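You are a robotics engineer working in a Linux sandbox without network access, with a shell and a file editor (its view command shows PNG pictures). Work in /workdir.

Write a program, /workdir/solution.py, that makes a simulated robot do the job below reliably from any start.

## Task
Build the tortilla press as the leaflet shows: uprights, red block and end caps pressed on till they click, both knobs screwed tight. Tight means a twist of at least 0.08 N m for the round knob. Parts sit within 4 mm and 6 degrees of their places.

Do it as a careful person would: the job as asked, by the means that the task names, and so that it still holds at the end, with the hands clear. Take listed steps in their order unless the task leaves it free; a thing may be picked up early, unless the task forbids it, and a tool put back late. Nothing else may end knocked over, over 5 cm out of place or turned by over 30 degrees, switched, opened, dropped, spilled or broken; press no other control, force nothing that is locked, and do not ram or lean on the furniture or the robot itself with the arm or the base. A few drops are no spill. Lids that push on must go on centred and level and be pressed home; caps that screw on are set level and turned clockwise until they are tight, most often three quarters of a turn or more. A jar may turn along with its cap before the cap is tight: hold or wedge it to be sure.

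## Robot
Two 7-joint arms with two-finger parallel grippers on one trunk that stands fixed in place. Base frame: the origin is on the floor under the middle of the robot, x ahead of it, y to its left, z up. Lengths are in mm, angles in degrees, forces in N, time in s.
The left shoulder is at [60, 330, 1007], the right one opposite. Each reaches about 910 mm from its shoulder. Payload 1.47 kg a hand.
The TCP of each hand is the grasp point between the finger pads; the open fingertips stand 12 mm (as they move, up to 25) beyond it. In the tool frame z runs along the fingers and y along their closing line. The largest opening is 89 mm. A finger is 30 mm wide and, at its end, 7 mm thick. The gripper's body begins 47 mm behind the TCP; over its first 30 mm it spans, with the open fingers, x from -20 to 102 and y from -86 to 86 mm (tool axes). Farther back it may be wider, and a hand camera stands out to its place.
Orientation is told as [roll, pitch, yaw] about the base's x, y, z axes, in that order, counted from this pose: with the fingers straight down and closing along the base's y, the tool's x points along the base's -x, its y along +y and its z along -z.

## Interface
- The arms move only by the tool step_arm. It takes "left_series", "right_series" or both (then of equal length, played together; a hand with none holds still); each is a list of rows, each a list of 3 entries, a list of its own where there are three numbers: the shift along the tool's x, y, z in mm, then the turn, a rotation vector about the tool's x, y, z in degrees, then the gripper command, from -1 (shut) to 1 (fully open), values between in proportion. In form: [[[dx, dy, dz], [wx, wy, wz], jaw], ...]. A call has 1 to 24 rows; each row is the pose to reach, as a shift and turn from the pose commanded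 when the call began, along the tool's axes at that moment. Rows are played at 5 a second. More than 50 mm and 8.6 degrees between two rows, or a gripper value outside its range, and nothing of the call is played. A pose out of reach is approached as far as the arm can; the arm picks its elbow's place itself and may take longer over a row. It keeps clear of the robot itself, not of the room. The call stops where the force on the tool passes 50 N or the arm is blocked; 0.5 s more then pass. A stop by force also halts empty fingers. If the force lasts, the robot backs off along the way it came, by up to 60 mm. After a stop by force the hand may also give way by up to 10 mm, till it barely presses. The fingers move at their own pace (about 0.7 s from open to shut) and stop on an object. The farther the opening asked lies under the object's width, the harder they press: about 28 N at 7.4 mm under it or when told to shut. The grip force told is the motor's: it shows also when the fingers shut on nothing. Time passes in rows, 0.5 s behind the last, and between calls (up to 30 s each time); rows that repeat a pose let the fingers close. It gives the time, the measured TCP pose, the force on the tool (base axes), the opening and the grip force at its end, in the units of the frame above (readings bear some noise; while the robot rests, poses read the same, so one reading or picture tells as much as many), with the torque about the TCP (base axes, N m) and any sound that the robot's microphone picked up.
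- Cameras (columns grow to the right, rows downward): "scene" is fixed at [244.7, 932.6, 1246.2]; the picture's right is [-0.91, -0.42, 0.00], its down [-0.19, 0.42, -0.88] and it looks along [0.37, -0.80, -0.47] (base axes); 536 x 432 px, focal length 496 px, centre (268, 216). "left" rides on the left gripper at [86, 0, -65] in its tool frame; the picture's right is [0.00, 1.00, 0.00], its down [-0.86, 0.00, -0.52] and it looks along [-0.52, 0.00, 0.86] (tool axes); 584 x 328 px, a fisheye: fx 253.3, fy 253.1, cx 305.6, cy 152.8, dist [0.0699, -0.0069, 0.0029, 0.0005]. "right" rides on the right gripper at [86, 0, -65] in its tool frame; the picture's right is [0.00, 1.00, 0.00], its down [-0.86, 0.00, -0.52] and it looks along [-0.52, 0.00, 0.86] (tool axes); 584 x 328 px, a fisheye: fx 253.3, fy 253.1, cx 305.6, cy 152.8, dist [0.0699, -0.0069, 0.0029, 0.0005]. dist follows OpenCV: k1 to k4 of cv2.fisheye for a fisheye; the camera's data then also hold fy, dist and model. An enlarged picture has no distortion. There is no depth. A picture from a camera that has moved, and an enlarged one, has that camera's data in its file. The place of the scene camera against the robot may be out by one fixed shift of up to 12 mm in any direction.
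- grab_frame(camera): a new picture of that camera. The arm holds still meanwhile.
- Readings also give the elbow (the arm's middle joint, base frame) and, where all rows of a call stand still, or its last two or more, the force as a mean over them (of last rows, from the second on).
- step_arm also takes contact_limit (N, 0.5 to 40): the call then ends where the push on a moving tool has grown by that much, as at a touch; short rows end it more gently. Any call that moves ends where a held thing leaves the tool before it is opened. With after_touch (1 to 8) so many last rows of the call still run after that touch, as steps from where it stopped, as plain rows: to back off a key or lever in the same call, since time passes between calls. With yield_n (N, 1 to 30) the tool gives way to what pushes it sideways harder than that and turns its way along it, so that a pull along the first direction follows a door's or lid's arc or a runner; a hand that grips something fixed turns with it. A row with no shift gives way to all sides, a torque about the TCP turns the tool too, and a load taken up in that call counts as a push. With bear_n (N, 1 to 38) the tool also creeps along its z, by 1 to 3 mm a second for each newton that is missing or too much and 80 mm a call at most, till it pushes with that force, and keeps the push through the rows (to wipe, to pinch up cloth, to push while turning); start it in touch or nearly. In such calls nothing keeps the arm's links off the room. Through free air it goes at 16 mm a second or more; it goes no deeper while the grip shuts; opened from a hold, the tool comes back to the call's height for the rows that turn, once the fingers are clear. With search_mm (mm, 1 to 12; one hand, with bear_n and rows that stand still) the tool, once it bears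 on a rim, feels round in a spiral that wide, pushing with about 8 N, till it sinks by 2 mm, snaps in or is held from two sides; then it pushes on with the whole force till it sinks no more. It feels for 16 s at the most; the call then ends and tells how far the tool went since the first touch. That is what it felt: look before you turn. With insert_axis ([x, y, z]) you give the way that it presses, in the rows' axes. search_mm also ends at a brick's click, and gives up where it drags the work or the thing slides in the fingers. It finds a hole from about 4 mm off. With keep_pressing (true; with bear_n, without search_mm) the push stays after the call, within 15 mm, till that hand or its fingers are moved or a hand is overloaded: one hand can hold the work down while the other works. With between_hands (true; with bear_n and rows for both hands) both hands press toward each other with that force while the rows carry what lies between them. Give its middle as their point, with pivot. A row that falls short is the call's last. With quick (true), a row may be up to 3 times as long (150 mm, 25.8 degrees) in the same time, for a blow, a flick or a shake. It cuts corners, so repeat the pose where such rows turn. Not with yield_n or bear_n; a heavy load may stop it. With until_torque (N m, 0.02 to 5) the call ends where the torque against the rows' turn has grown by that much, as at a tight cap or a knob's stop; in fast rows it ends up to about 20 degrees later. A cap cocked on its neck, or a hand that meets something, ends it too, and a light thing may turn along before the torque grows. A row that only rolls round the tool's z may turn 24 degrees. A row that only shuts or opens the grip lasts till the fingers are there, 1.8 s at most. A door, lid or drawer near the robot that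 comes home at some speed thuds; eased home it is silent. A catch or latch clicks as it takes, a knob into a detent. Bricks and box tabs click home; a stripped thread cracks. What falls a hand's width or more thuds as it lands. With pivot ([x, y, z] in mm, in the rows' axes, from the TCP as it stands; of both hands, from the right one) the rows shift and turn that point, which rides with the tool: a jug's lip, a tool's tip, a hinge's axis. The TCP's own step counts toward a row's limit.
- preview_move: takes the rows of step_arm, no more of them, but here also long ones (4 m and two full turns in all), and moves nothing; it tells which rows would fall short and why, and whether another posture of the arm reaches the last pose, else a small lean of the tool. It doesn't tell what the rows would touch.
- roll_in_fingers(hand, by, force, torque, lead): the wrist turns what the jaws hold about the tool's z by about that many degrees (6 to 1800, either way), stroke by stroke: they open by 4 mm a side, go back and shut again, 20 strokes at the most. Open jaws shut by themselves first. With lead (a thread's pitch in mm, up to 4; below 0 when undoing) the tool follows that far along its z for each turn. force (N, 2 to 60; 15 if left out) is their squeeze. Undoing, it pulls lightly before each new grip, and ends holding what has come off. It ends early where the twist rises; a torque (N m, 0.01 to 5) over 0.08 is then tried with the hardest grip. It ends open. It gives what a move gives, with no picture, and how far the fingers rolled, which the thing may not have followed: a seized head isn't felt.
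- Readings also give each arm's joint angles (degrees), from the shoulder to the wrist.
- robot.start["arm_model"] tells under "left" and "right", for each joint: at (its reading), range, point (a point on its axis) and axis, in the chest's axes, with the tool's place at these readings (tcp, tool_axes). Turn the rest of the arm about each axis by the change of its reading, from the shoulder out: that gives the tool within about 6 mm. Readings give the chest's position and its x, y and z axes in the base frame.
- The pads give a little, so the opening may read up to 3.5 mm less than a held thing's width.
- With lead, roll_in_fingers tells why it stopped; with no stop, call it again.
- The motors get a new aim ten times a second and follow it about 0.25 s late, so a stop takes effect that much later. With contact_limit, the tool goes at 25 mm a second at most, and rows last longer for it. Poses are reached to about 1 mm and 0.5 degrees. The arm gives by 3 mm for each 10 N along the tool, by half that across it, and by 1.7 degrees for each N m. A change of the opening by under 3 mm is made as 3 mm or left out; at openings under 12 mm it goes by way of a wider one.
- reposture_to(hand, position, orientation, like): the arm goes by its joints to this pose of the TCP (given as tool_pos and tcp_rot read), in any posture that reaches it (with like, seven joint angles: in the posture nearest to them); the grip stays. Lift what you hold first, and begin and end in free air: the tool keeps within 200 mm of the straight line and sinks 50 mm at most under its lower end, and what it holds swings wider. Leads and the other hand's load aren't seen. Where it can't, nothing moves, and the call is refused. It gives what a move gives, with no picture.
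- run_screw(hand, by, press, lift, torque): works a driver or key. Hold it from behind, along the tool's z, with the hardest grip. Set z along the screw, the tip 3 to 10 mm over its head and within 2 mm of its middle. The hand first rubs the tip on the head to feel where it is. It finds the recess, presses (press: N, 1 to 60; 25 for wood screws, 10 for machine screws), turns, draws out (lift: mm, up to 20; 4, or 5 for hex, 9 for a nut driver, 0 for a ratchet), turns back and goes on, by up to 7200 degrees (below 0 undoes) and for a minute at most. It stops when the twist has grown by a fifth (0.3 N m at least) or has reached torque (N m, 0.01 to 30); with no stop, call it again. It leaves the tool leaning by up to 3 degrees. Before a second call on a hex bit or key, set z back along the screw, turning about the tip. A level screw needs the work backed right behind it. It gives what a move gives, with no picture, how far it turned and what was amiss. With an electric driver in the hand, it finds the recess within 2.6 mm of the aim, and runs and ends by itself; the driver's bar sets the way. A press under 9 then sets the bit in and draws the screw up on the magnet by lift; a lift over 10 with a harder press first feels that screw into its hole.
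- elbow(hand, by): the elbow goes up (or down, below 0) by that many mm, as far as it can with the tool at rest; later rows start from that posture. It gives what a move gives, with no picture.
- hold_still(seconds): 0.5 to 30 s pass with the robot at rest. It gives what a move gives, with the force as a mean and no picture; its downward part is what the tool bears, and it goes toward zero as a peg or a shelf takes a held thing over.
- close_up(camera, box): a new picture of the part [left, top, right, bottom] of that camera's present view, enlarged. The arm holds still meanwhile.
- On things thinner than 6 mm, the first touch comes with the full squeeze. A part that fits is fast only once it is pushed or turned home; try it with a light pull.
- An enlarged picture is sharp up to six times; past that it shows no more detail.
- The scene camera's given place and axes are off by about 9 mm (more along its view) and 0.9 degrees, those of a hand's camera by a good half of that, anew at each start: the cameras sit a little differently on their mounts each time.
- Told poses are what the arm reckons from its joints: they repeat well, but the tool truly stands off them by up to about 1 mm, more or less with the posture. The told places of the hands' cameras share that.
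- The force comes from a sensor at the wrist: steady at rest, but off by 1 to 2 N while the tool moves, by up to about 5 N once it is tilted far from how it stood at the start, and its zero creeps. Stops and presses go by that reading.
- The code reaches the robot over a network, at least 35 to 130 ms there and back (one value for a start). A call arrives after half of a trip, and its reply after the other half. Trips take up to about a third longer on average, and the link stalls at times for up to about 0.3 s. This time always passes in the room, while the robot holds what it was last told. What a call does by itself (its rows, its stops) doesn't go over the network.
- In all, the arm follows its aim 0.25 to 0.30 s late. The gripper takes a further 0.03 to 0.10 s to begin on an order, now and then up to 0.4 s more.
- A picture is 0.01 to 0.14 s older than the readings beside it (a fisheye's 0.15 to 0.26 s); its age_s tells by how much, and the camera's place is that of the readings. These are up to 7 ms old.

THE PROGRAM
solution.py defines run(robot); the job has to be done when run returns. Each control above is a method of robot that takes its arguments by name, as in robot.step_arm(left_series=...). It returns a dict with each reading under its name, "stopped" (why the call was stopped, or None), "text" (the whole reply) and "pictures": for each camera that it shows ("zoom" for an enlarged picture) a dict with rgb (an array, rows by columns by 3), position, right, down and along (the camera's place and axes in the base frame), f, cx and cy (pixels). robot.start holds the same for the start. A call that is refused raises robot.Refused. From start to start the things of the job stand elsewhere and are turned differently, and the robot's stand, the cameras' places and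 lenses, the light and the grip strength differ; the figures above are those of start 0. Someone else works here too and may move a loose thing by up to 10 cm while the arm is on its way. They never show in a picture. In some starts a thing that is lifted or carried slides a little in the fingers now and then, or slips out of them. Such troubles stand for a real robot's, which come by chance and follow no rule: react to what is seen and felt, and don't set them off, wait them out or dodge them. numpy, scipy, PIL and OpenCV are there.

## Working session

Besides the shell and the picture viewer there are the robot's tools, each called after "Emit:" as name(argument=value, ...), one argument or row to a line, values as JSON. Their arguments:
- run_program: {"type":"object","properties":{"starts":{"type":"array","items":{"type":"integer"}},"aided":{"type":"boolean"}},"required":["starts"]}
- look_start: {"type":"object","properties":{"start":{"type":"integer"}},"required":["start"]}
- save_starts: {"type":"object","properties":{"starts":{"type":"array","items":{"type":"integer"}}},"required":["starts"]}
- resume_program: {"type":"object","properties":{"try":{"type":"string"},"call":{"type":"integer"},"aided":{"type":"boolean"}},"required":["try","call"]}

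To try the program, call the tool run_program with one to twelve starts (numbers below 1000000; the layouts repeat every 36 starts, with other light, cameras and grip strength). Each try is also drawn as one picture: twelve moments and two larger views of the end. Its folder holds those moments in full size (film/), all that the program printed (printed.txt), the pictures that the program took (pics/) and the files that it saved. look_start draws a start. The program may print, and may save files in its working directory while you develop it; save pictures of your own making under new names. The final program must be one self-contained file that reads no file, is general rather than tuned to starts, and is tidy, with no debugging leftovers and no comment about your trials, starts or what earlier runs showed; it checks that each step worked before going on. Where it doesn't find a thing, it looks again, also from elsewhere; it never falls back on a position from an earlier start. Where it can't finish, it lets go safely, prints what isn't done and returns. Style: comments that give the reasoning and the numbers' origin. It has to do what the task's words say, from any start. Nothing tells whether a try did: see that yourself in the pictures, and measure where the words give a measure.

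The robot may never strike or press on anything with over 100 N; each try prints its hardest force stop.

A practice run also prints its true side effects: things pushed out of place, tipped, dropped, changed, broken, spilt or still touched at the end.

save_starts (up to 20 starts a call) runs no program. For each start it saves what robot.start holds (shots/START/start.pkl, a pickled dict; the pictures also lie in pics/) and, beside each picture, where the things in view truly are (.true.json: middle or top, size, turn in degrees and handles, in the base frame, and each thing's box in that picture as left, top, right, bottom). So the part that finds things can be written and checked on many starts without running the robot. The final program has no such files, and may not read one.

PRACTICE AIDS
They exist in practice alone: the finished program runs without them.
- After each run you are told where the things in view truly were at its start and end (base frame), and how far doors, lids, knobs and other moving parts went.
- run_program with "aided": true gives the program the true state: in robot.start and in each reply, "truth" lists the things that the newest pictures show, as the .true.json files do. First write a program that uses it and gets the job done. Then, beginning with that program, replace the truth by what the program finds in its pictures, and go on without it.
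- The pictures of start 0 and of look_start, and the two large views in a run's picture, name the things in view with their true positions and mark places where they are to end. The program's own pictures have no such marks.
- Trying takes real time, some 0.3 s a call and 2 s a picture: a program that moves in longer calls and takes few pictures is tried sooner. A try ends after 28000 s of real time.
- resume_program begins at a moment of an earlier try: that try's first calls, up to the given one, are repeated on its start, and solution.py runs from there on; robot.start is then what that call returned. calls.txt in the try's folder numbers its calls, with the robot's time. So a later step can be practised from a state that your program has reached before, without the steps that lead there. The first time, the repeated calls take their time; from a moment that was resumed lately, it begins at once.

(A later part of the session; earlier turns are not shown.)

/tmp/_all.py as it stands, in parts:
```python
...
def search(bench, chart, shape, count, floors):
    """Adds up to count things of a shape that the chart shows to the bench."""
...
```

```bash
cd /workdir; sed -n 1,269p src/i_hands.py; cat dev/debug.py | head -70
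```

```text
# ----------------------------------------------------------------------------
# Looking about
# ----------------------------------------------------------------------------
class Eyes:
    """Looks for things with the hands' cameras, and keeps the bench up to date."""

    def __init__(self, link, bench):
        self.link, self.bench, self.arms = link, bench, link.arms
        self.centre = None      # where the base was found; the kit is laid out round it
        # Of the present step: from where it has been watched, how often it has failed, and the clicks before it.
        self.watched, self.failures, self.clicks = [], 0, 0
        self.shoved = False     # whether the press may have moved since it was last measured

    @property
    def free(self):
        return [arm for arm in self.arms if not arm.held and not arm.busy]

    def go(self, arm, T, then=None):
        """Travels to T, with the other hand out of the way unless it is at work."""
        other = arm.other
        near = min(np.linalg.norm((other.pose - P)[:2, 3]) for P in (T, arm.pose, (T + arm.pose) / 2))
        if near < 420 and not other.busy:
            try:
                park(self.bench, other)
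            except Trouble:     # this hand may be what is in its way
                park(self.bench, arm)
                park(self.bench, other)
        travel(self.bench, arm, T, then)

    def viewpoint(self, arm, point, distance, bearing=None, slant=25):
        """A tool pose from which the camera sees a point from that far, slant degrees off the vertical,
        and if it can, from the given bearing; else from farther and lower. Returns its cost too."""
        best = (np.inf, None)
        for farther in (0, 60, 130, 210):
            options = []
            for twist, tilt in itertools.product(range(0, 360, 15), (-30, -15, 0, 15, 30)):
                # The camera sees from 5 to 42 degrees off the fingers' line, with the picture's middle at 31.
                R, wanted = turn(Z, twist) @ turn(Y, -tilt) @ DOWN, max(slant, min(slant + farther / 8, 55))
                slope = np.clip(wanted, tilt + 5, tilt + 42)
                eye = point + (distance + farther) * turn(Z, twist) @ turn(Y, -slope) @ Z
                cost = abs(slope - wanted) / 8 + ((slope - tilt - 25) / 20) ** 2 + gap(pose(rotation=R), arm.pose)[1] / 180
                if bearing is not None:
                    cost += (wrap(twist + 180 - bearing) / 30) ** 2
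                options.append((cost + farther / 20, pose(eye - R @ CAMERA_MOUNT[:3, 3], R)))
            tools = np.array([T for _, T in options])
            costs = vec(*(cost for cost, _ in options)) + arm_cost(arm, tools)
            costs[self.bench.hand_room(arm, tools, FULL_OPENING) < 15] = np.inf
            best = min(best, (costs.min(), tools[costs.argmin()]), key=lambda option: option[0])
            if best[0] < 5 + farther / 20:
                break
        return best

    def look_from(self, arm, point, radius, distance, bearing=None, slant=25):
        cost, T = self.viewpoint(arm, point, distance, bearing, slant)
        if not np.isfinite(cost):
            raise Trouble(f"the {arm.side} camera cannot get a view")
        arm.asked_opening = FULL_OPENING
        self.go(arm, T)
        return arm.look(point, radius)

    def look_at(self, point, radius, distance, bearing=None, slant=25):
        """The same, with the free hand that is better placed."""
        arm = min(self.free, key=lambda arm: self.viewpoint(arm, point, distance, bearing, slant)[0] + gap(arm.pose, pose(point))[0] / 250)
        return self.look_from(arm, point, radius, distance, bearing, slant)

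    def find_base(self):
        """Looks from where the hands stand, and if need be from other places at that height."""
        for shift in ((0, 0), (60, -120), (-40, 240), (100, -120)):
            results = []
            for arm in self.arms:
                if any(shift):
                    arm.move(arm.within_reach(shifted(arm.pose, (shift[0], arm.sign * shift[1], 0))))
                results.append(base_in(arm.look(apply(arm.pose @ CAMERA_MOUNT, 300 * Z), 270)))
            quality, T = best_of(results)
            if quality > 0.55:
                base = Thing(BASE, pose(T[:3, 3], turn(Z, heading(T[:3, 0]))))
                base.seat, self.centre, self.bench.table = np.eye(4), T[:3, 3], T[2, 3] - BASE_HEIGHT
                self.bench.things.append(base)
                return
        raise Trouble("the base is nowhere to be seen")

    def calibrate(self, arm):
        """Finds how the camera truly sits on the hand, from views of the base with the hand turned and tilted.
        Returns the base's pose."""
        bench, middle = self.bench, self.bench.press[:3, 3]
        toward = heading(arm.shoulder - middle)
        views, near = [], []
        for distance, bearing, slant in ((320, 50, 20), (270, 70, 60), (300, 140, 25), (320, 215, 0)):
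            views.append(self.look_from(arm, middle, 175, distance, toward + arm.sign * bearing, slant))
            if bearing < 90:    # facing away from the robot, the black fingers have something light behind them
                near.append(arm.look(arm.pose[:3, 3], 68))
                near[-1].hands = []
        score, T, error = mount_from(views, near, bench.press)
        arm.mount_error = arm.mount_error @ error
        log("calibrate", arm.side, pp(T), score, np.round(difference(arm.mount_error, np.eye(4)), 2).tolist())  # DEBUG
        if score < 0.5:
            raise Trouble(f"the {arm.side} camera's pictures of the base do not agree")
        bench.press = T
        white = np.median([sample(view.blurred(3), view.project(T[None, None, :3, 3]))[0, 0] for view in views], 0)
        arm.white = white / white.mean()
        return T

    def scan(self, spots, slant=0):
        """A chart from pictures of these spots on the table, 480 mm wide each."""
        spots = np.array([(x, y, self.bench.table + 10) for x, y in spots])
        views = [self.look_at(spot, 240, 340, 0 if slant == 0 else 180, slant) for spot in spots]
        return Chart(views, spots.min(0) - 240, spots.max(0) + (330, 240, 0), self.bench.table + 20)

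    def survey(self):
        """Finds the kit and what else stands about. The parts lie up to 530 mm to either side of the base."""
        ring = ((-70, 220), (-70, 440), (130, 440), (130, 220))
        chart = self.scan([self.centre[:2] + (x, side * y) for side in (1, -1) for x, y in ring])
        find_furniture(self.bench, chart)
        for shape, count in KIT.items():
            search(self.bench, chart, shape, count, self.bench.table + vec(0, 5, 10))
        find_clutter(self.bench, chart)
        overlay("survey a", chart.views[:4], [(t.shape, t.T) for t in self.bench.things])  # DEBUG
        overlay("survey b", chart.views[4:], [(t.shape, t.T) for t in self.bench.things])  # DEBUG

    def floors(self, near):
        """The heights that a part may lie on there: table, board, half on each, base and plate."""
        on_press = np.linalg.norm(near[:2] - self.bench.press[:2, 3]) < 300
        return self.bench.table + vec(0, 5, 10, BASE_HEIGHT, BASE_HEIGHT + 14)[:5 if on_press else 3]

    def inspect(self, thing):
        """Looks at a thing from near by, from as many sides as it takes to be sure how it lies."""
        shape, views, quality = thing.shape, [], 0
        middle = np.r_[thing.middle[:2], min(thing.middle[2], self.bench.table + 60)]
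        reach = shape.radius + 30
        for bearing in (215, 140, 285, 70, 0):
            views.append(self.look_at(middle, reach, 130 + 0.9 * shape.radius, bearing, 38))
            if len(views) < 2:
                continue
            chart = Chart(views, middle - reach, middle + reach, middle[2])
            results = [settle(self.bench, thing, thing.T, views)] + candidates(self.bench, chart, thing, 1, self.floors(middle))
            quality, T = best_of(results)
            # Only its hole tells one end of an upright or a cap from the other.
            spots = np.concatenate([shape.seen_spots(apply(inv(T), view.camera[:3, 3])) for view in views])
            told = shape not in (CHEEK, POST, CAP) or COLOURS.index("hole") in spots[:, 3]
            if (quality > SURE and told) or (quality < LIKELY and len(views) > 2):
                break
        log("inspect", shape.name, len(views), quality, pp(T), gap(T, thing.T))  # DEBUG
        overlay("inspect " + shape.name, views, [(shape, T)], 0.5)  # DEBUG
        if quality > LIKELY + 0.05:
            thing.T, thing.sure = T, True

    def hunt(self, shape, near):
        """Searches for a missing part round a place, then all over the table from other places than before."""
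        areas = [[near[:2] + (x, y) for x, y in ((-40, 70), (60, -70))]] if near is not None else []
        areas += [[self.centre[:2] + (x, y) for y in ys for x in (-110, 110)] for ys in ((-110, 110), (330, 560), (-330, -560))]
        count = len(self.bench.every(shape))
        for slant, spots in itertools.product((0, 25), areas):
            search(self.bench, self.scan(spots, slant), shape, KIT[shape] - count, self.floors(np.mean(spots, 0)))
            if len(self.bench.every(shape)) > count:
                return
        self.bench.phantoms.clear()
        raise Trouble(f"a {shape.name} is nowhere to be seen")

    def make_sure(self, shape):
        """Sees to it that all loose parts of a shape are known, and how they lie."""
        bench = self.bench
        for _ in range(8):
            doubtful = [thing for thing in bench.loose(shape) if not thing.sure]
            if doubtful:
                self.inspect(doubtful[0])
                if not doubtful[0].sure:
                    bench.dismiss(doubtful[0])
                    self.hunt(shape, doubtful[0].middle)
            elif len(bench.every(shape)) < KIT[shape]:
                self.hunt(shape, None)
            else:
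                return
        raise Trouble(f"a {shape.name} cannot be made out")

    def group(self, things, spread):
        """Mounted things as one body, in the press frame."""
        level = pose(self.bench.press[:3, 3], turn(Z, heading(self.bench.press[:3, 0])))
        return Body([(thing.shape, thing.seat) for thing in things], level, spread, self.bench.screens(things, level[:3, 3]))

    def fit_press(self, views):
        """Measures where the press stands, as this camera sees it from here. Tells whether it was seen.
        A fit has a reach of about 5 mm, so a poor one is begun anew from places round about."""
        tries = []
        for x, y in sorted(itertools.product((0, -8, 8), repeat=2), key=np.linalg.norm):
            frame = self.group(self.bench.frame, (3, 3, 1.5, 0.2, 0.2, 1.5))
            frame.T = frame.start = frame.T @ pose((x, y, 0))
            fit_all([frame], views, (6, 3, 1.5))
            tries.append((frame.score, frame.T))
            if frame.score > 0.6:
                break
        score, T = best_of(tries)
        log("  press", difference(T, self.bench.press), score, len(tries))  # DEBUG
        if score > 0.42:
            self.bench.press = T
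        return score > 0.42

    def find_press(self):
        """Searches for the press round its last place, in case it has been moved."""
        bench = self.bench
        yaw, members = heading(bench.press[:3, 0]), [(thing.shape, thing.seat) for thing in bench.mounted]
        for slant, aside in ((0, 60), (25, 130)):
            chart = self.scan([bench.press[:2, 3] + (0, y) for y in (aside, -aside)], slant)
            guesses = chart.guesses(BASE, Z, [bench.table], 4, (yaw - 60, yaw + 60), members)
            fits = [fit(members, T, chart.views, (5, 5, 1, 0.2, 0.2, 3), (8, 4, 2)) for _, T in guesses + [(0, bench.press)]]
            score, T = best_of(fits)
            log("find press", score, difference(T, bench.press), [g[0] for g in guesses], [f[0] for f in fits])  # DEBUG
            overlay("find press", chart.views, [(s, T @ p) for s, p in members])  # DEBUG
            if score > 0.45:
                bench.press = T
                return
        raise Trouble("the base is nowhere to be seen")


# ----------------------------------------------------------------------------
# Picking up, putting down and pressing
# ----------------------------------------------------------------------------
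GIVE, SIDE_GIVE = 0.4, 0.15     # mm by which an arm gives for each N, along a push and across it
ROLL_OPENING = 39.0     # between two strokes on a knob
KNOB_HOLD = 23.5        # the fingertips' height over a knob's foot; its head reaches from 19 to 32 mm


class Hands(Eyes):
    def grasp(self, plan):
        arm, thing = plan.arm, plan.thing
        back = pose((0, 0, -APPROACH))
        size = thing.shape.radius + 20
        # Two looks on the way in, a good 30 degrees apart, fix its place to some tenths of a mm.
        ready = thing.T @ plan.tool @ back
        arm.asked_opening = FULL_OPENING
        aside = [arm.within_reach(shifted(ready @ pose((x, 0, -20)), 65 * Z)) for x in (-60, -30, 0)]
        self.go(arm, aside[np.argmax(np.minimum(self.bench.hand_room(arm, np.array(aside), FULL_OPENING), 20))], thing.T @ plan.tool)
        views = [arm.look(thing.middle, size)]
        arm.asked_opening = plan.opening
        travel(self.bench, arm, ready)
        views.append(arm.look(thing.middle, size))
        quality, T = judge(self.bench, thing, thing.T, views, (3, 3, 2, 3, 3, 3), (5, 2.5, 1.5))
        # Highlights on rounded edges feign a tilt of some degrees, so lying flat is given the benefit of the doubt.
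        up = max(thing.shape.rests, key=lambda up: T[2, :3] @ up)
        if angle(T[:3, :3] @ up, Z) < 9:
            level = pose(np.r_[T[:2, 3], thing.T[2, 3]], aligning(T[:3, :3] @ up, Z) @ T[:3, :3])
            flat = judge(self.bench, thing, level, views, (2, 2, 0.3, 0.1, 0.1, 2), (4, 2.5, 1.5))
            log("  flat", flat[0], quality, difference(T, flat[1]))  # DEBUG
            quality, T = flat if flat[0] > quality - 0.04 else (quality, T)
        log("  pick fit", quality, difference(T, thing.T))  # DEBUG
        overlay("pick " + thing.shape.name, views, [(thing.shape, T)], 0.6)  # DEBUG
        if quality < LIKELY or gap(T, thing.T)[0] > 6:
            raise Trouble(f"the {thing.shape.name} is not where it was")
        thing.T = T
        tool = T @ plan.tool
        arm.follow(line_poses(arm.pose, tool @ pose((0, 0, -14)), 12))
        if arm.move(tool, 3, contact_limit=7):
            log("  touched at", difference(arm.pose, tool), arm.force)  # DEBUG
            if gap(arm.pose, tool)[0] > 4:
                arm.move(tool @ back)
                raise Trouble(f"the fingers met something on the way to the {thing.shape.name}")
            arm.shift(1.5 * Z)
        there = arm.pose
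        arm.grip(0)
        log("  grip", arm.opening, plan.width, difference(there, tool))  # DEBUG
        if not -4.5 < arm.opening - plan.width < 2:
            arm.grip(plan.opening)
            arm.move(tool @ back)
            raise Trouble(f"the fingers did not close on the {thing.shape.name}")
        # The pads centre and square the part; along them it stays where it lay.
        miss = (inv(tool) @ there)[:3, 3] * (1, 0, 1)
        arm.held, arm.in_hand, arm.width = thing, shifted(plan.in_hand, -miss), arm.opening
        arm.taken_from = T


# ---- development aids (not part of the final program) ----
import pickle, time, traceback, os
CALLS = [0]
def fmt(x):
    if isinstance(x, np.ndarray): return "[" + " ".join(f"{v:.1f}".replace("-0.0", "0").replace(".0", "") for v in x.ravel()) + "]"
    if isinstance(x, (tuple, list)): return "(" + " ".join(map(fmt, x)) + ")"
    return f"{x:.2f}" if isinstance(x, (float, np.floating)) else str(x)
def log(*a):
    with open("log.txt", "a") as f: f.write(" ".join(map(fmt, a)) + "\n")
def pp(T):
    return fmt(T[:3, 3]) + fmt(Rotation.from_matrix(T[:3, :3]).as_euler("xyz", degrees=True))
def trace_call(link, name, args, reply):
    CALLS[0] += 1
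    extra = [l for l in reply["text"].split("\n") if not l.startswith(("left_", "right_", "chest", "t:", "left joints", "right joints"))]
    s = f"#{CALLS[0]} t={link.last['t']} {name} " + str({k: (len(v) if k.endswith('series') else np.round(v, 2).tolist() if isinstance(v, (list, float)) else v) for k, v in args.items()})
    if name not in ("close_up", "hold_still", "preview_move"):
        for h in ("left", "right"):
            if h + "_series" in args or args.get("hand") == h:
                s += f" {h[0]} p={reply[h+'_tool_pos']} r={reply[h+'_tcp_rot']} F={reply[h+'_contact_force']} M={reply[h+'_torque']} o={reply[h+'_opening']} g={reply[h+'_finger_force']} q={np.round(reply[h+'_joint angles']).astype(int).tolist()}"
    if name == "close_up":
        side = args["camera"]
        with open("views.txt", "a") as f: f.write(f"{CALLS[0]} {side} {link.last[side + '_opening']}\n")
        extra = []
    with open("calls_log.txt", "a") as f: f.write(s + (" || " + " | ".join(extra) if extra else "") + "\n")
    if reply.get("truth"): link.truth = reply["truth"]
def overlay(name, views, items, scale=0.75):
    from PIL import Image
    ims = []
    for v in views:
        im = np.ascontiguousarray(v.rgb.copy())
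        for shape, T in items:
            P = apply(T, shape.edges(apply(inv(T), v.camera[:3, 3]))[0])
            P = P[v.shows(P, 0, [(s, t) for s, t in items if t is not T])]
            for u in v.project(P): cv2.circle(im, (int(u[0] * 16), int(u[1] * 16)), 14, (0, 255, 255), -1, cv2.LINE_AA, 4)
        ims.append(cv2.resize(im, None, fx=scale, fy=scale, interpolation=cv2.INTER_AREA))
    Image.fromarray(np.hstack(ims)).save(name if "/" in name else f"ov_{CALLS[0]:03d}_{name.replace(' ', '_')}.jpg", quality=88)
NAMES = {"press base": "BASE", "press plate": "PLATE", "press lever": "LEVER", "long pin": "LONG_PIN", "short pin": "SHORT_PIN", "short cheek": "CHEEK", "tall post": "POST",
         "pressure block": "BLOCK", "red end cap": "CAP", "round knob": "KNOB", "press plate board": "PLATE_BOARD", "press lever board": "LEVER_BOARD"}
def truth_pose(t):
    """rough pose from a truth entry (direction of any tilt is unknown)"""
    if t["name"] not in NAMES: return None
    shape = globals()[NAMES[t["name"]]]; c = vec(*t["centre"]); R = turn(Z, t["yaw"])
    if shape in (PLATE_BOARD, LEVER_BOARD): return shape, pose(c, turn(Z, t["yaw"] + 90))
    if shape in (CHEEK, POST, KNOB, LONG_PIN, SHORT_PIN, CAP): R = R @ turn(X, t["tilt"])
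    if shape in (LONG_PIN, SHORT_PIN, CAP): R = turn(Z, t["yaw"] + 90) @ turn(Y, 90)
    return shape, pose(c - R @ shape.middle, R)
def bench_from_truth(things):
    bench = Bench(); bench.table = 740.0
    for t in things:
        r = truth_pose(t)
        if r: bench.things.append(Thing(*r))
    base = bench.every(BASE)[0]; base.seat = np.eye(4)
    left = bench.every(PLATE_BOARD)[0]
    if not bench.every(LEVER_BOARD):
        pin = bench.every(LONG_PIN)[0]; R = turn(Z, heading(pin.T[:3, 2]))
        bench.things.append(Thing(LEVER_BOARD, pose(np.r_[(pin.middle - R @ vec(9, 88, 0))[:2], 750], R)))
    lane = np.mean([b.T[1, 3] for b in bench.every(PLATE_BOARD, LEVER_BOARD)])
    bench.things.append(Thing(LEAFLET, pose((base.T[0, 3] + 237, lane, 740), turn(Y, 27))))
    return bench
def checkpoint(link, bench, name):
    ids = {id(v): k for k, v in globals().items() if isinstance(v, Shape)}
    state = dict(table=bench.table, things=[(ids[id(t.shape)], t.T.tolist(), None if t.seat is None else t.seat.tolist()) for t in bench.things],
                 arms=[(a.mount_error.tolist(), a.asked_opening, bench.things.index(a.held) if a.held else None, None if a.in_hand is None else a.in_hand.tolist(), a.width, a.white.tolist()) for a in link.arms], sure=[t.sure for t in bench.things], calls=CALLS[0])
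    import json
    json.dump(state, open(f"cp_{CALLS[0]:04d}_{name.replace(' ', '_')}.json", "w"))
    import resource
    log("== checkpoint", CALLS[0], name, "t =", link.last["t"], "MB", resource.getrusage(0).ru_maxrss // 1024, "cpu", int(time.process_time()), time.strftime("%H:%M"))
RESUME = None
```

```bash
cd /workdir; for d in runs/029_* runs/031_* runs/035_*; do echo "$(basename $d): $(grep -h "^TROUBLE" $d/log.txt | cut -c9-100 | sort | uniq -c | sed 's/  */ /g' | tr '\n' ';' | cut -c1-330)"; done; which pyflakes flake8 pylint; python3 -c "import pyflakes" 
```

```text
029_start0:  6 the second post no hand can take the post;
029_start10:  6 the second cheek no hand can take the cheek;
029_start11:  1 the plate the plate does not sit in the fingers as it should; 2 the plate the press is not where it was;
029_start13:  2 the first post the post did not click; 1 the plate is not where it was;
029_start15:  1 the plate the left hand was stopped on its way: stopped in row 5 (left hand): the force on t; 2 the plate the plate does not sit in the fingers as it should; 3 the plate the press is not where it was;
029_start21:  1 the fingers did not close on the post; 1 the first post the post did not click;
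029_start4:  6 setting the base straight the base is nowhere to be seen;
029_start8: 
031_start0:  1 the block the left arm cannot get to its place; 1 the long pin's cap the left arm cannot get to its place;
031_start10: 
031_start14:  1 the lever the right arm cannot get to its place; 1 the short pin's cap the right arm cannot get to its place;
031_start15:  1 the block is not where it was;
031_start18:  1 the cheek slipped out of the fingers; 2 the first post a post is nowhere to be seen; 5 the first post no hand can take the post;
031_start23:  1 the fingers did not close on the post; 2 the second post a post is nowhere to be seen; 5 the second post no hand can take the post;
031_start4:  2 the cap is not where it was; 2 the fingers did not close on the post; 1 the lever is not where it was; 1 the lever slipped out of the fingers; 1 the long pin is not where it was; 3 the long pin's cap the left arm cannot get to its place; 1 the short pin is not where it was;
031_start9:  2 the cap is not where it was; 3 the fingers did not close on the cheek; 4 the fingers did not close on the post; 1 the fingers met something on the way to the cheek; 1 the lever is not where it was; 1 the long pin is not where it was; 1 the plate is not where it was; 1 the short pin is not where it was;
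035_start1:  1 the cheek slipped out of the fingers;
035_start18:  1 the second cheek the left hand finds no way to its place;
035_start2:  1 the cheek slipped out of the fingers;
035_start23: 
035_start3: 
035_start5: 
035_start6:  1 the second cheek the left hand finds no way to its place;
035_start7:  1 the block the left arm cannot get to its place; 1 the lever the lever does not go between the uprights;which: no pyflakes in (/usr/local/sbin:/usr/local/bin:/usr/sbin:/usr/bin:/sbin:/bin)
which: no flake8 in (/usr/local/sbin:/usr/local/bin:/usr/sbin:/usr/bin:/sbin:/bin)
which: no pylint in (/usr/local/sbin:/usr/local/bin:/usr/sbin:/usr/bin:/sbin:/bin)
Traceback (most recent call last):
  File "<string>", line 1, in <module>
    import pyflakes
ModuleNotFoundError: No module named 'pyflakes'
```

```bash
cd /workdir; for s in 6 18; do echo == $s; grep -n -B7 -A3 "^TROUBLE" runs/035_start$s/log.txt | sed 's/np.float64//g; s/\([0-9]\.[0-9]\)[0-9]*/\1/g; s/  */ /g' | cut -c1-170; done; ls runs/035_start6 | grep -v "^ov_\|^cp_"; head -c 1500 runs/035_start6/printed.txt
```

```text
== 6
88- grip 36.0 36 [-0.3 -0.4 -0.1 0.1 -0.4 0.2]
89-== checkpoint 328 taken cheek t = 484.2 MB 374 cpu 100 10:46
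90- watch 0.5 [529.1 -113.8 904.5][180 15 -75] [0.9 0.4 0.3 0.5 2.2 2]
91- slid 0.9 0.9 [-1.6 0.4 0.3 0.4 -1.5 0.3]
92- compare [0 -0.1 -0.8 -0.2 -1.4 -0.1] 0.8 host [0.5 -0.7 -0.3 -0.2 0.1 -0.2] 0.8 cam ([-0.7 -0.5 -1.3 0 0 0.1])
93-unwind left [-52.8 -68.9 99.4 129.4 80.6 25 175.1] True
94-REFUSED reposture_to it found no way there; nothing moved
95:TROUBLE the second cheek the left hand finds no way to its place
96- press [-0.6 0.1 -0.4 -0.1 0 0] 0.8 1
97-== checkpoint 353 taken cheek t = 521.3 MB 374 cpu 103 10:47
98-unwind left [-17.5 5.6 1.3 114.7 -0.5 59.6 64.1] True
== 18
119- slid 0.4 0.5 [-1.2 0.2 -4.2 -0.1 0.2 -0.1]
120- compare [0.9 -0.7 1.6 0.2 1.9 -1.2] 0.4 host [-0.1 -1.5 -1.6 -0.2 0.1 -0.2] 0.7 cam ([-0.3 -1 0.6 0 0 0])
121-travel: short (11.4 1.7) [117.1 58.1 -69.3 134.2 99.9 6.6 155.9]
122-unwind left [117.1 58.1 -69.3 134.2 99.9 6.6 155.9] True
123-REFUSED reposture_to it found no way there; nothing moved
124-REFUSED reposture_to it found no way there; nothing moved
125-travel: short (12.1 1.5) [46.2 9.3 -12.4 136.3 -102.4 26.6 -47.6]
126:TROUBLE the second cheek the left hand finds no way to its place
127- press [-0.2 -0.6 -1 -0.1 0 -0.1] 0.8 1
128-== checkpoint 417 taken cheek t = 658.9 MB 375 cpu 125 10:50
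129- watch 0.7 [462.4 -29.6 861.4][-180 30 -120] [0.9 0.4 0.3 0.5 2.2 2]
calls.txt
calls_log.txt
film
film.png
log.txt
pics
printed.txt
solution.py
views.txt
the second cheek: the left hand finds no way to its place
The press is built.
```

```bash
cd /workdir; cat > dev/lint.py <<'E'
"""Unused names in the final text."""
import ast, glob, re, builtins, collections
text = "".join(open(f).read() for f in sorted(glob.glob('/workdir/src/*.py')))
text = "".join(l for l in text.splitlines(True) if not l.rstrip().endswith('# DEBUG'))
tree = ast.parse(text)
loads = collections.Counter(n.id for n in ast.walk(tree) if isinstance(n, ast.Name) and isinstance(n.ctx, ast.Load))
attrs = collections.Counter(n.attr for n in ast.walk(tree) if isinstance(n, ast.Attribute) and isinstance(n.ctx, ast.Load))
stores = {n.id for n in ast.walk(tree) if isinstance(n, ast.Name) and isinstance(n.ctx, ast.Store)}
defs = {n.name for n in ast.walk(tree) if isinstance(n, (ast.FunctionDef, ast.ClassDef))}
args = {n.arg for n in ast.walk(tree) if isinstance(n, ast.arg)}
imps = {(a.asname or a.name) for n in ast.walk(tree) if isinstance(n, (ast.Import, ast.ImportFrom)) for a in n.names}
exc = {n.name for n in ast.walk(tree) if isinstance(n, ast.ExceptHandler)}
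print("undefined", [n for n in loads if n not in stores | defs | args | imps | exc and not hasattr(builtins, n)])
print("unused defs", [n for n in defs | imps if not loads[n] and not attrs[n] and not n.startswith("__")])
print("unused globals", [n.id for s in tree.body if isinstance(s, ast.Assign) for n in ast.walk(s) if isinstance(n, ast.Name) and isinstance(n.ctx, ast.Store) and not loads[n.id]])
print("unused attrs", {n.attr for n in ast.walk(tree) if isinstance(n, ast.Attribute) and isinstance(n.ctx, ast.Store) and not attrs[n.attr]})
for f in ast.walk(tree):
    if isinstance(f, ast.FunctionDef):
        used = {n.id for n in ast.walk(f) if isinstance(n, ast.Name) and isinstance(n.ctx, ast.Load)}
        set_ = {n.id for n in ast.walk(f) if isinstance(n, ast.Name) and isinstance(n.ctx, ast.Store)} | {a.arg for a in f.args.args}
        un = set_ - used - {"_", "self"}
        if un: print("unused in", f.name, un)
lines = text.splitlines()
print(len(lines), "lines; lengths over 120/130/140:", [sum(len(l) > k for l in lines) for k in (120, 130, 140)])
for k, l in enumerate(lines):
    if len(l) > 132: print(k + 1, len(l), l.strip()[:100])
print([l.strip()[:80] for l in lines if re.search(r"#.*\b(run|trial|start \d|debug|TODO)\b", l, re.I)])
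E
python3 dev/lint.py; sed -n 70,120p dev/debug.py
```

```text
undefined []
unused defs []
unused globals []
unused attrs set()
unused in slide_base {'stopped'}
unused in compare {'moves'}
unused in cap {'shape'}
unused in knob {'shape'}
2661 lines; lengths over 120/130/140: [61, 13, 3]
622 144 self.merit = is_peak * strength ** 2 / (strength ** 2 + 0.025 ** 2) * (0.6 + 0.4 * strength / streng
659 134 J = np.hstack([by_body * (c.body is body) for body in bodies] + [by_camera * (c.view in group) for g
760 141 hand = [(0, 0, -25, 30), (0, 0, -110, 60), (0, 0, -170, 48), (0, 0, -220, 48), (0, 0, -270, 48), (90
823 133 return np.r_[difference(self.tool_at(angles), T) * (0.1, 0.1, 0.1, 0.5, 0.5, 0.5), (angles - easy) *
890 133 self.link.call("reposture_to", hand=self.side, position=T[:3, 3].tolist(), orientation=orientation, 
1300 134 plans.append(Plan(cost[k] + costs[a, k] + rest, arm, thing, tools[k], openings[k], holds[k], grasps.
1635 139 spots = np.array([(*(chart.low + CELL * 12 * vec(i, j)), bench.table) for j, i in np.argwhere(gaudy[
1681 138 start = np.linalg.lstsq(np.vstack(rows), np.concatenate([middle for _, middle in found] + [0 * Z, 0.
1749 139 arm = min(self.free, key=lambda arm: self.viewpoint(arm, point, distance, bearing, slant)[0] + gap(a
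1909 133 self.go(arm, aside[np.argmax(np.minimum(self.bench.hand_room(arm, np.array(aside), FULL_OPENING), 20
1969 142 if arm.held.shape in (PLATE, LEVER, LONG_PIN, SHORT_PIN, CAP) and not engaged(arm.held.shape, inv(se
2344 137 poses += [pose(a + k * (b - a), turn(Z, yaw + turning * (s + k * (t - s)))) for k in np.arange(1, co
['for shape in KIT:   # a part that is taken to lie elsewhere might be run into, o']
RESUME = None
class Enough(BaseException): pass
TROUBLES = [0, 7]
def stop_on_trouble():
    TROUBLES[0] += 1
    if TROUBLES[0] >= TROUBLES[1]: raise Enough()
def start_up(robot):
    """link and bench, from the truth or from an embedded checkpoint"""
    if RESUME is None:
        link = Link(robot); return link, None
    state, extra = RESUME
    robot.start.setdefault("pictures", {})
    for side in ("left", "right"): robot.start["pictures"][side] = dict(extra["lens"], rgb=np.zeros((328, 584, 3)))
    robot.start["arm_model"] = extra["arm_model"]
    link = Link(robot); bench = Bench(); bench.table = state["table"]; CALLS[0] = state["calls"]
    for name, T, seat in state["things"]:
        t = Thing(globals()[name], np.array(T)); t.seat = None if seat is None else np.array(seat); bench.things.append(t)
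    for t, s in zip(bench.things, state["sure"]): t.sure = s
    for a, (m, o, h, ih, w, white) in zip(link.arms, state["arms"]):
        a.white = np.float32(white)
        a.mount_error, a.asked_opening, a.width = np.array(m), o, w
        a.held, a.in_hand = (None if h is None else bench.things[h]), (None if ih is None else np.array(ih))
        if a.held: a.taken_from = a.held.T; a.held.T = a.pose @ a.in_hand
    return link, bench
def all_truth(robot, link):
    """truth of everything, after moving both hands to see the whole table"""
    seen = {}
    def add(ts):
        for t in ts or []: seen[(t["name"], tuple(t["centre"]))] = t
    add(robot.start.get("truth"))
    return list(seen.values())
def save_views(name, views, **more):
    rows = [dict(side=v.arm.side, told=v.told, tool=v.tool, focal=v.focal, centre=v.centre, opening=v.opening, png=cv2.imencode(".png", v.rgb)[1].tobytes(),
                 mount=v.arm.mount_error, white=v.arm.white) for v in views]
    pickle.dump(dict(views=rows, **more), open(name, "wb"))
def load_views(name):
    d = pickle.load(open(name, "rb")); views = []
    class A: pass
    for r in d["views"]:
        a = A(); a.side, a.mount_error, a.pose, a.opening, a.held = r["side"], r["mount"], r["tool"], r["opening"], None
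        a.other = A(); a.other.opening, a.other.pose = 88, pose((0, 0, 3000))
        R = r["told"][:3, :3]
        views.append(View(dict(right=R[:, 0], down=R[:, 1], along=R[:, 2], position=r["told"][:3, 3], f=r["focal"], cx=r["centre"][0] + .5, cy=r["centre"][1] + .5,
                               rgb=cv2.imdecode(np.frombuffer(r["png"], np.uint8), 1)), a))
        a.white = r.get("white", np.float32([1.07, 1.02, 0.91]))
    if "white" not in d["views"][0] and len(views) == 17:
        for k in (1, 9):
            w = np.median([sample(v.blurred(3), v.project(d['press'][None, :3, 3])[None])[0, 0] for v in views[k:k + 4]], 0)
            for v in views[k:k + 8]: v.arm.white = w / w.mean()
    return views, d
def resumed(builder, steps):
```

```bash
cd /workdir; cp -r src /workdir/dev/src_035; cat dev/ed.py; grep -n "^.\{121,\}$" src/*.py | grep -v "# DEBUG$" | sed 's/^src\///; s/_[a-z]*\.py//; s/:  */: /' 
```

```text
def sub(f, a, b, cnt=1):
    f = f if '/' in f else __import__('glob').glob(f'/workdir/src/{f}*.py')[0]
    s = open(f).read(); assert a in s, (f, a); open(f, 'w').write(s.replace(a, b, cnt))
def between(f, a, b, new):
    """replace from the start of a up to (not including) b; b=None: to the end"""
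    f = f if '/' in f else __import__('glob').glob(f'/workdir/src/{f}*.py')[0]
    s = open(f).read(); i = s.index(a); j = len(s) if b is None else s.index(b, i + 1); open(f, 'w').write(s[:i] + new + s[j:])
c:177: CAP: [pose((HINGE_X, POST_Y + 9, LEVER_HINGE_Z), ALONG_PIN), pose((-HINGE_X, CHEEK_Y + 9, PLATE_HINGE_Z), ALONG_PIN)],
c:206: for x, y0, y1, z0, z1 in ((15, 0, 7, -40, 0), (8, 7, 13, -45, -7), (14, 3, 20, -75, -39), (12, 15, 45, -75, -48)):
c:239: finger += [(0, corner_y - 8, corner_z - 2, 9, 0.4), (0, (corner_y + half + 21) / 2, (corner_z + tip - 62) / 2, 9, 0.4)]
d:158: self.peaks = self.steps + step * np.clip(0.5 * (before - after) / np.minimum(before + after - 2 * strength, -1e-9), -1, 1)
d:160: self.merit = is_peak * strength ** 2 / (strength ** 2 + 0.025 ** 2) * (0.6 + 0.4 * strength / strength.max(1, keepdims=True).clip(1e-6))
d:191: b = -H @ np.ravel([difference(body.T, body.start) for body in bodies] + [difference(T, np.eye(4)) for T in moves])
d:197: J = np.hstack([by_body * (c.body is body) for body in bodies] + [by_camera * (c.view in group) for group, _ in shaky])
e:32: self.model, self.chest = start["arm_model"][side], pose(start["chest position"], np.array(start["chest axes"]).T)
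e:68: """How far each point is from this hand, its forearm and what it holds; roughly, for the other hand to keep clear."""
e:69: hand = [(0, 0, -25, 30), (0, 0, -110, 60), (0, 0, -170, 48), (0, 0, -220, 48), (0, 0, -270, 48), (90, 0, -72, 24), (55, 0, -100, 20)]
e:70: finger = [(self.opening / 2 + 3, tip_reach(self.opening) - 18, 24), (self.opening / 2 + 22, -55, 26), (30, -55, 38)]
e:77: distances.append(self.held.shape.distance(apply(inv(self.held.T), points.reshape(-1, 3))).reshape(points.shape[:-1]))
e:92: centres, radii = np.concatenate([centres, apply_each(tools, outline)], 1), np.r_[radii, np.zeros(len(outline))]
e:132: return np.r_[difference(self.tool_at(angles), T) * (0.1, 0.1, 0.1, 0.5, 0.5, 0.5), (angles - easy) * weights, tight / 60]
e:191: """The arm picks its elbow's place as it goes, and in time winds its first and third joints against each other."""
e:199: self.link.call("reposture_to", hand=self.side, position=T[:3, 3].tolist(), orientation=orientation, like=angles.tolist())
f:68: """The least room round the hand and its wrist, for a stack of tool poses. The other hand counts if it is at work."""
f:110: level = [pose(start[:3, 3] + s * (T - start)[:3, 3], hand_rotation(twist + s * by, swing + s * (last_swing - swing)))
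f:120: """Follows a path. Empty fingers may still be round what they let go, so they keep their opening till they have room."""
f:123: room = [bench.hand_room(arm, np.array([arm.pose] + poses), opening) for opening in np.linspace(arm.opening, asked, 5)]
f:171: place = vec(bench.press[0, 3], arm.sign * 470, bench.table + 200) if arm.held else vec(360, arm.sign * 470, bench.table + 290)
g:20: pad = np.array([(x, width / 2 - 1.2, tip - z) for x in np.arange(-13.5, 14, 3) for z in np.arange(1.5, 39, 3)])
g:23: for point, a, past, side in itertools.product(points, range(0, 360, 15), (-6, -3, 0, 3, 6.5, 12, 18), sides):
g:49: cost = (lean(tools) / 45) ** 2 + (np.maximum(stretch - 0.86, 0) / 0.06) ** 2 + (np.maximum(0.5 - stretch, 0) / 0.1) ** 2
g:58: apart = np.linalg.norm(outline(arm, tools)[..., None, :] - outline(arm.other, arm.other.pose), axis=-1).min((-1, -2))
g:71: moves = [(width, 0 * Z, 0), (width + play, 0 * Z, 0), (width + play, 0 * Z, APPROACH / 2), (width + play, 0 * Z, APPROACH)]
g:93: sight = np.einsum("nji,nj->ni", stack[:, :3, :3], apply(self.T, self.watch) - stack[:, :3, 3]) - CAMERA_MOUNT[:3, 3]
g:94: off_axis = np.abs(np.degrees(np.arctan2(-sight[:, 0], sight[:, 2])) - 32)     # it sees from -5 to 68 degrees
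g:119: room = np.minimum(room, np.linalg.norm(spots - apply(board.T, (low + high) / 2), axis=1) - 25 - thing.shape.radius)
g:186: plans.append(Plan(cost[k] + costs[a, k] + rest, arm, thing, tools[k], openings[k], holds[k], grasps.widths[k], place))
h:47: add(cv2.GaussianBlur(cv2.dilate(edge ** 2 / (edge ** 2 + 0.035 ** 2), np.ones((3, 3), np.uint8)), (0, 0), 1))
h:74: channels = np.round(np.degrees(np.arctan2(along[:, 1], along[:, 0])) * DIRECTIONS / 180).astype(int) % DIRECTIONS
h:83: for (i, j), z, channel, w in zip(np.round(points[:, :2] / CELL).astype(int), points[:, 2], channels, weights):
h:86: total[max(-j, 0):height - max(j, 0), max(-i, 0):width - max(i, 0)] += part * np.uint16(round(200 * w))
h:90: """The best few poses of a shape with a given side up, on any of the floors. It may be one of a group's members."""
h:151: return any(np.linalg.norm(local[:2, 3]) < 4 + 0.05 * shape.radius and low < local[2, 3] < high and angle(local[:3, 2], Z) < 10
h:152: and min(gap(local, twin)[1] for twin in shape.twins) < (50 if shape in (LONG_PIN, SHORT_PIN, CAP) else 15)
h:190: guesses = [guess for up in [*shape.rests, *shape.perches] for guess in chart.guesses(shape, up, floors, count + 2, yaws)]
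h:192: results = [settle(bench, thing, T, chart.views) for score, T in guesses[:4 * count + 4] if score > 0.65 * guesses[0][0]]
h:202: phantom = any(kind is shape and np.linalg.norm(apply(T, shape.middle) - place) < 15 for kind, place in bench.phantoms)
h:225: spots = np.array([(*(chart.low + CELL * 12 * vec(i, j)), bench.table) for j, i in np.argwhere(gaudy[::12, ::12] > 110)]).reshape(-1, 3)
h:244: if round_share > 0.5 and 150 < 68 / radius < 700 and all(np.linalg.norm(middle - other) > 15 for other in tried):
h:271: start = np.linalg.lstsq(np.vstack(rows), np.concatenate([middle for _, middle in found] + [0 * Z, 0.1 * guess[:3, 3]]), rcond=None)[0]
i:43: cost = abs(slope - wanted) / 8 + ((slope - tilt - 25) / 20) ** 2 + gap(pose(rotation=R), arm.pose)[1] / 180
i:65: arm = min(self.free, key=lambda arm: self.viewpoint(arm, point, distance, bearing, slant)[0] + gap(arm.pose, pose(point))[0] / 250)
i:137: results = [settle(self.bench, thing, thing.T, views)] + candidates(self.bench, chart, thing, 1, self.floors(middle))
i:152: areas += [[self.centre[:2] + (x, y) for y in ys for x in (-110, 110)] for ys in ((-110, 110), (330, 560), (-330, -560))]
i:180: return Body([(thing.shape, thing.seat) for thing in things], level, spread, self.bench.screens(things, level[:3, 3]))
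i:206: fits = [fit(members, T, chart.views, (5, 5, 1, 0.2, 0.2, 3), (8, 4, 2)) for _, T in guesses + [(0, bench.press)]]
i:233: self.go(arm, aside[np.argmax(np.minimum(self.bench.hand_room(arm, np.array(aside), FULL_OPENING), 20))], thing.T @ plan.tool)
i:299: if arm.held.shape in (PLATE, LEVER, LONG_PIN, SHORT_PIN, CAP) and not engaged(arm.held.shape, inv(self.bench.press) @ arm.taken_from):
i:303: self.put_down(arm, min(places, key=lambda place: place.costs(self.bench, arm, arm.held, tools, [arm.width]).min()))
i:503: costs = [np.minimum(arm_cost(arm, tools), 99) + [max(gap(T, arm.pose)) / 100 for T in tools] for arm in self.arms]
i:515: """Takes a hand with shut fingertips near a point, to push it along a level way. Returns the pose at the touch."""
i:632: views = [self.look_at(apply(bench.press, spot), radius, 120 + radius, heading(bench.press[:3, 0]) + bearing, 30)
j:25: cost = np.abs(spots[:, 0] - 560) / 40 + np.abs(spots[:, 1] + 20) / 60 + np.maximum(45 - base_room(bench, poses), 0) / 6
j:35: vias = [middle + (x, y, 0) for x in range(-30, 61, 30) for y in range(-90, 91, 30)] + [middle, start[:3, 3], goal[:3, 3]]
j:41: poses += [pose(a + k * (b - a), turn(Z, yaw + turning * (s + k * (t - s)))) for k in np.arange(1, count + 1) / max(count, 1)]
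j:90: score, bench.press = best_of(fit(alone(BASE), T, [view], (8, 8, 1, 0.2, 0.2, 4), (10, 5, 2), screens) for T in guesses)
k:224: order = ((CHEEK, self.push_on), (POST, self.push_on), (PLATE, self.lay), (LONG_PIN, self.pin), (BLOCK, self.push_on),
k:227: usual = [f"the {which} {shape.name}" for which in ("first", "second")] if KIT[shape] > 1 else [f"the {shape.name}"]
```

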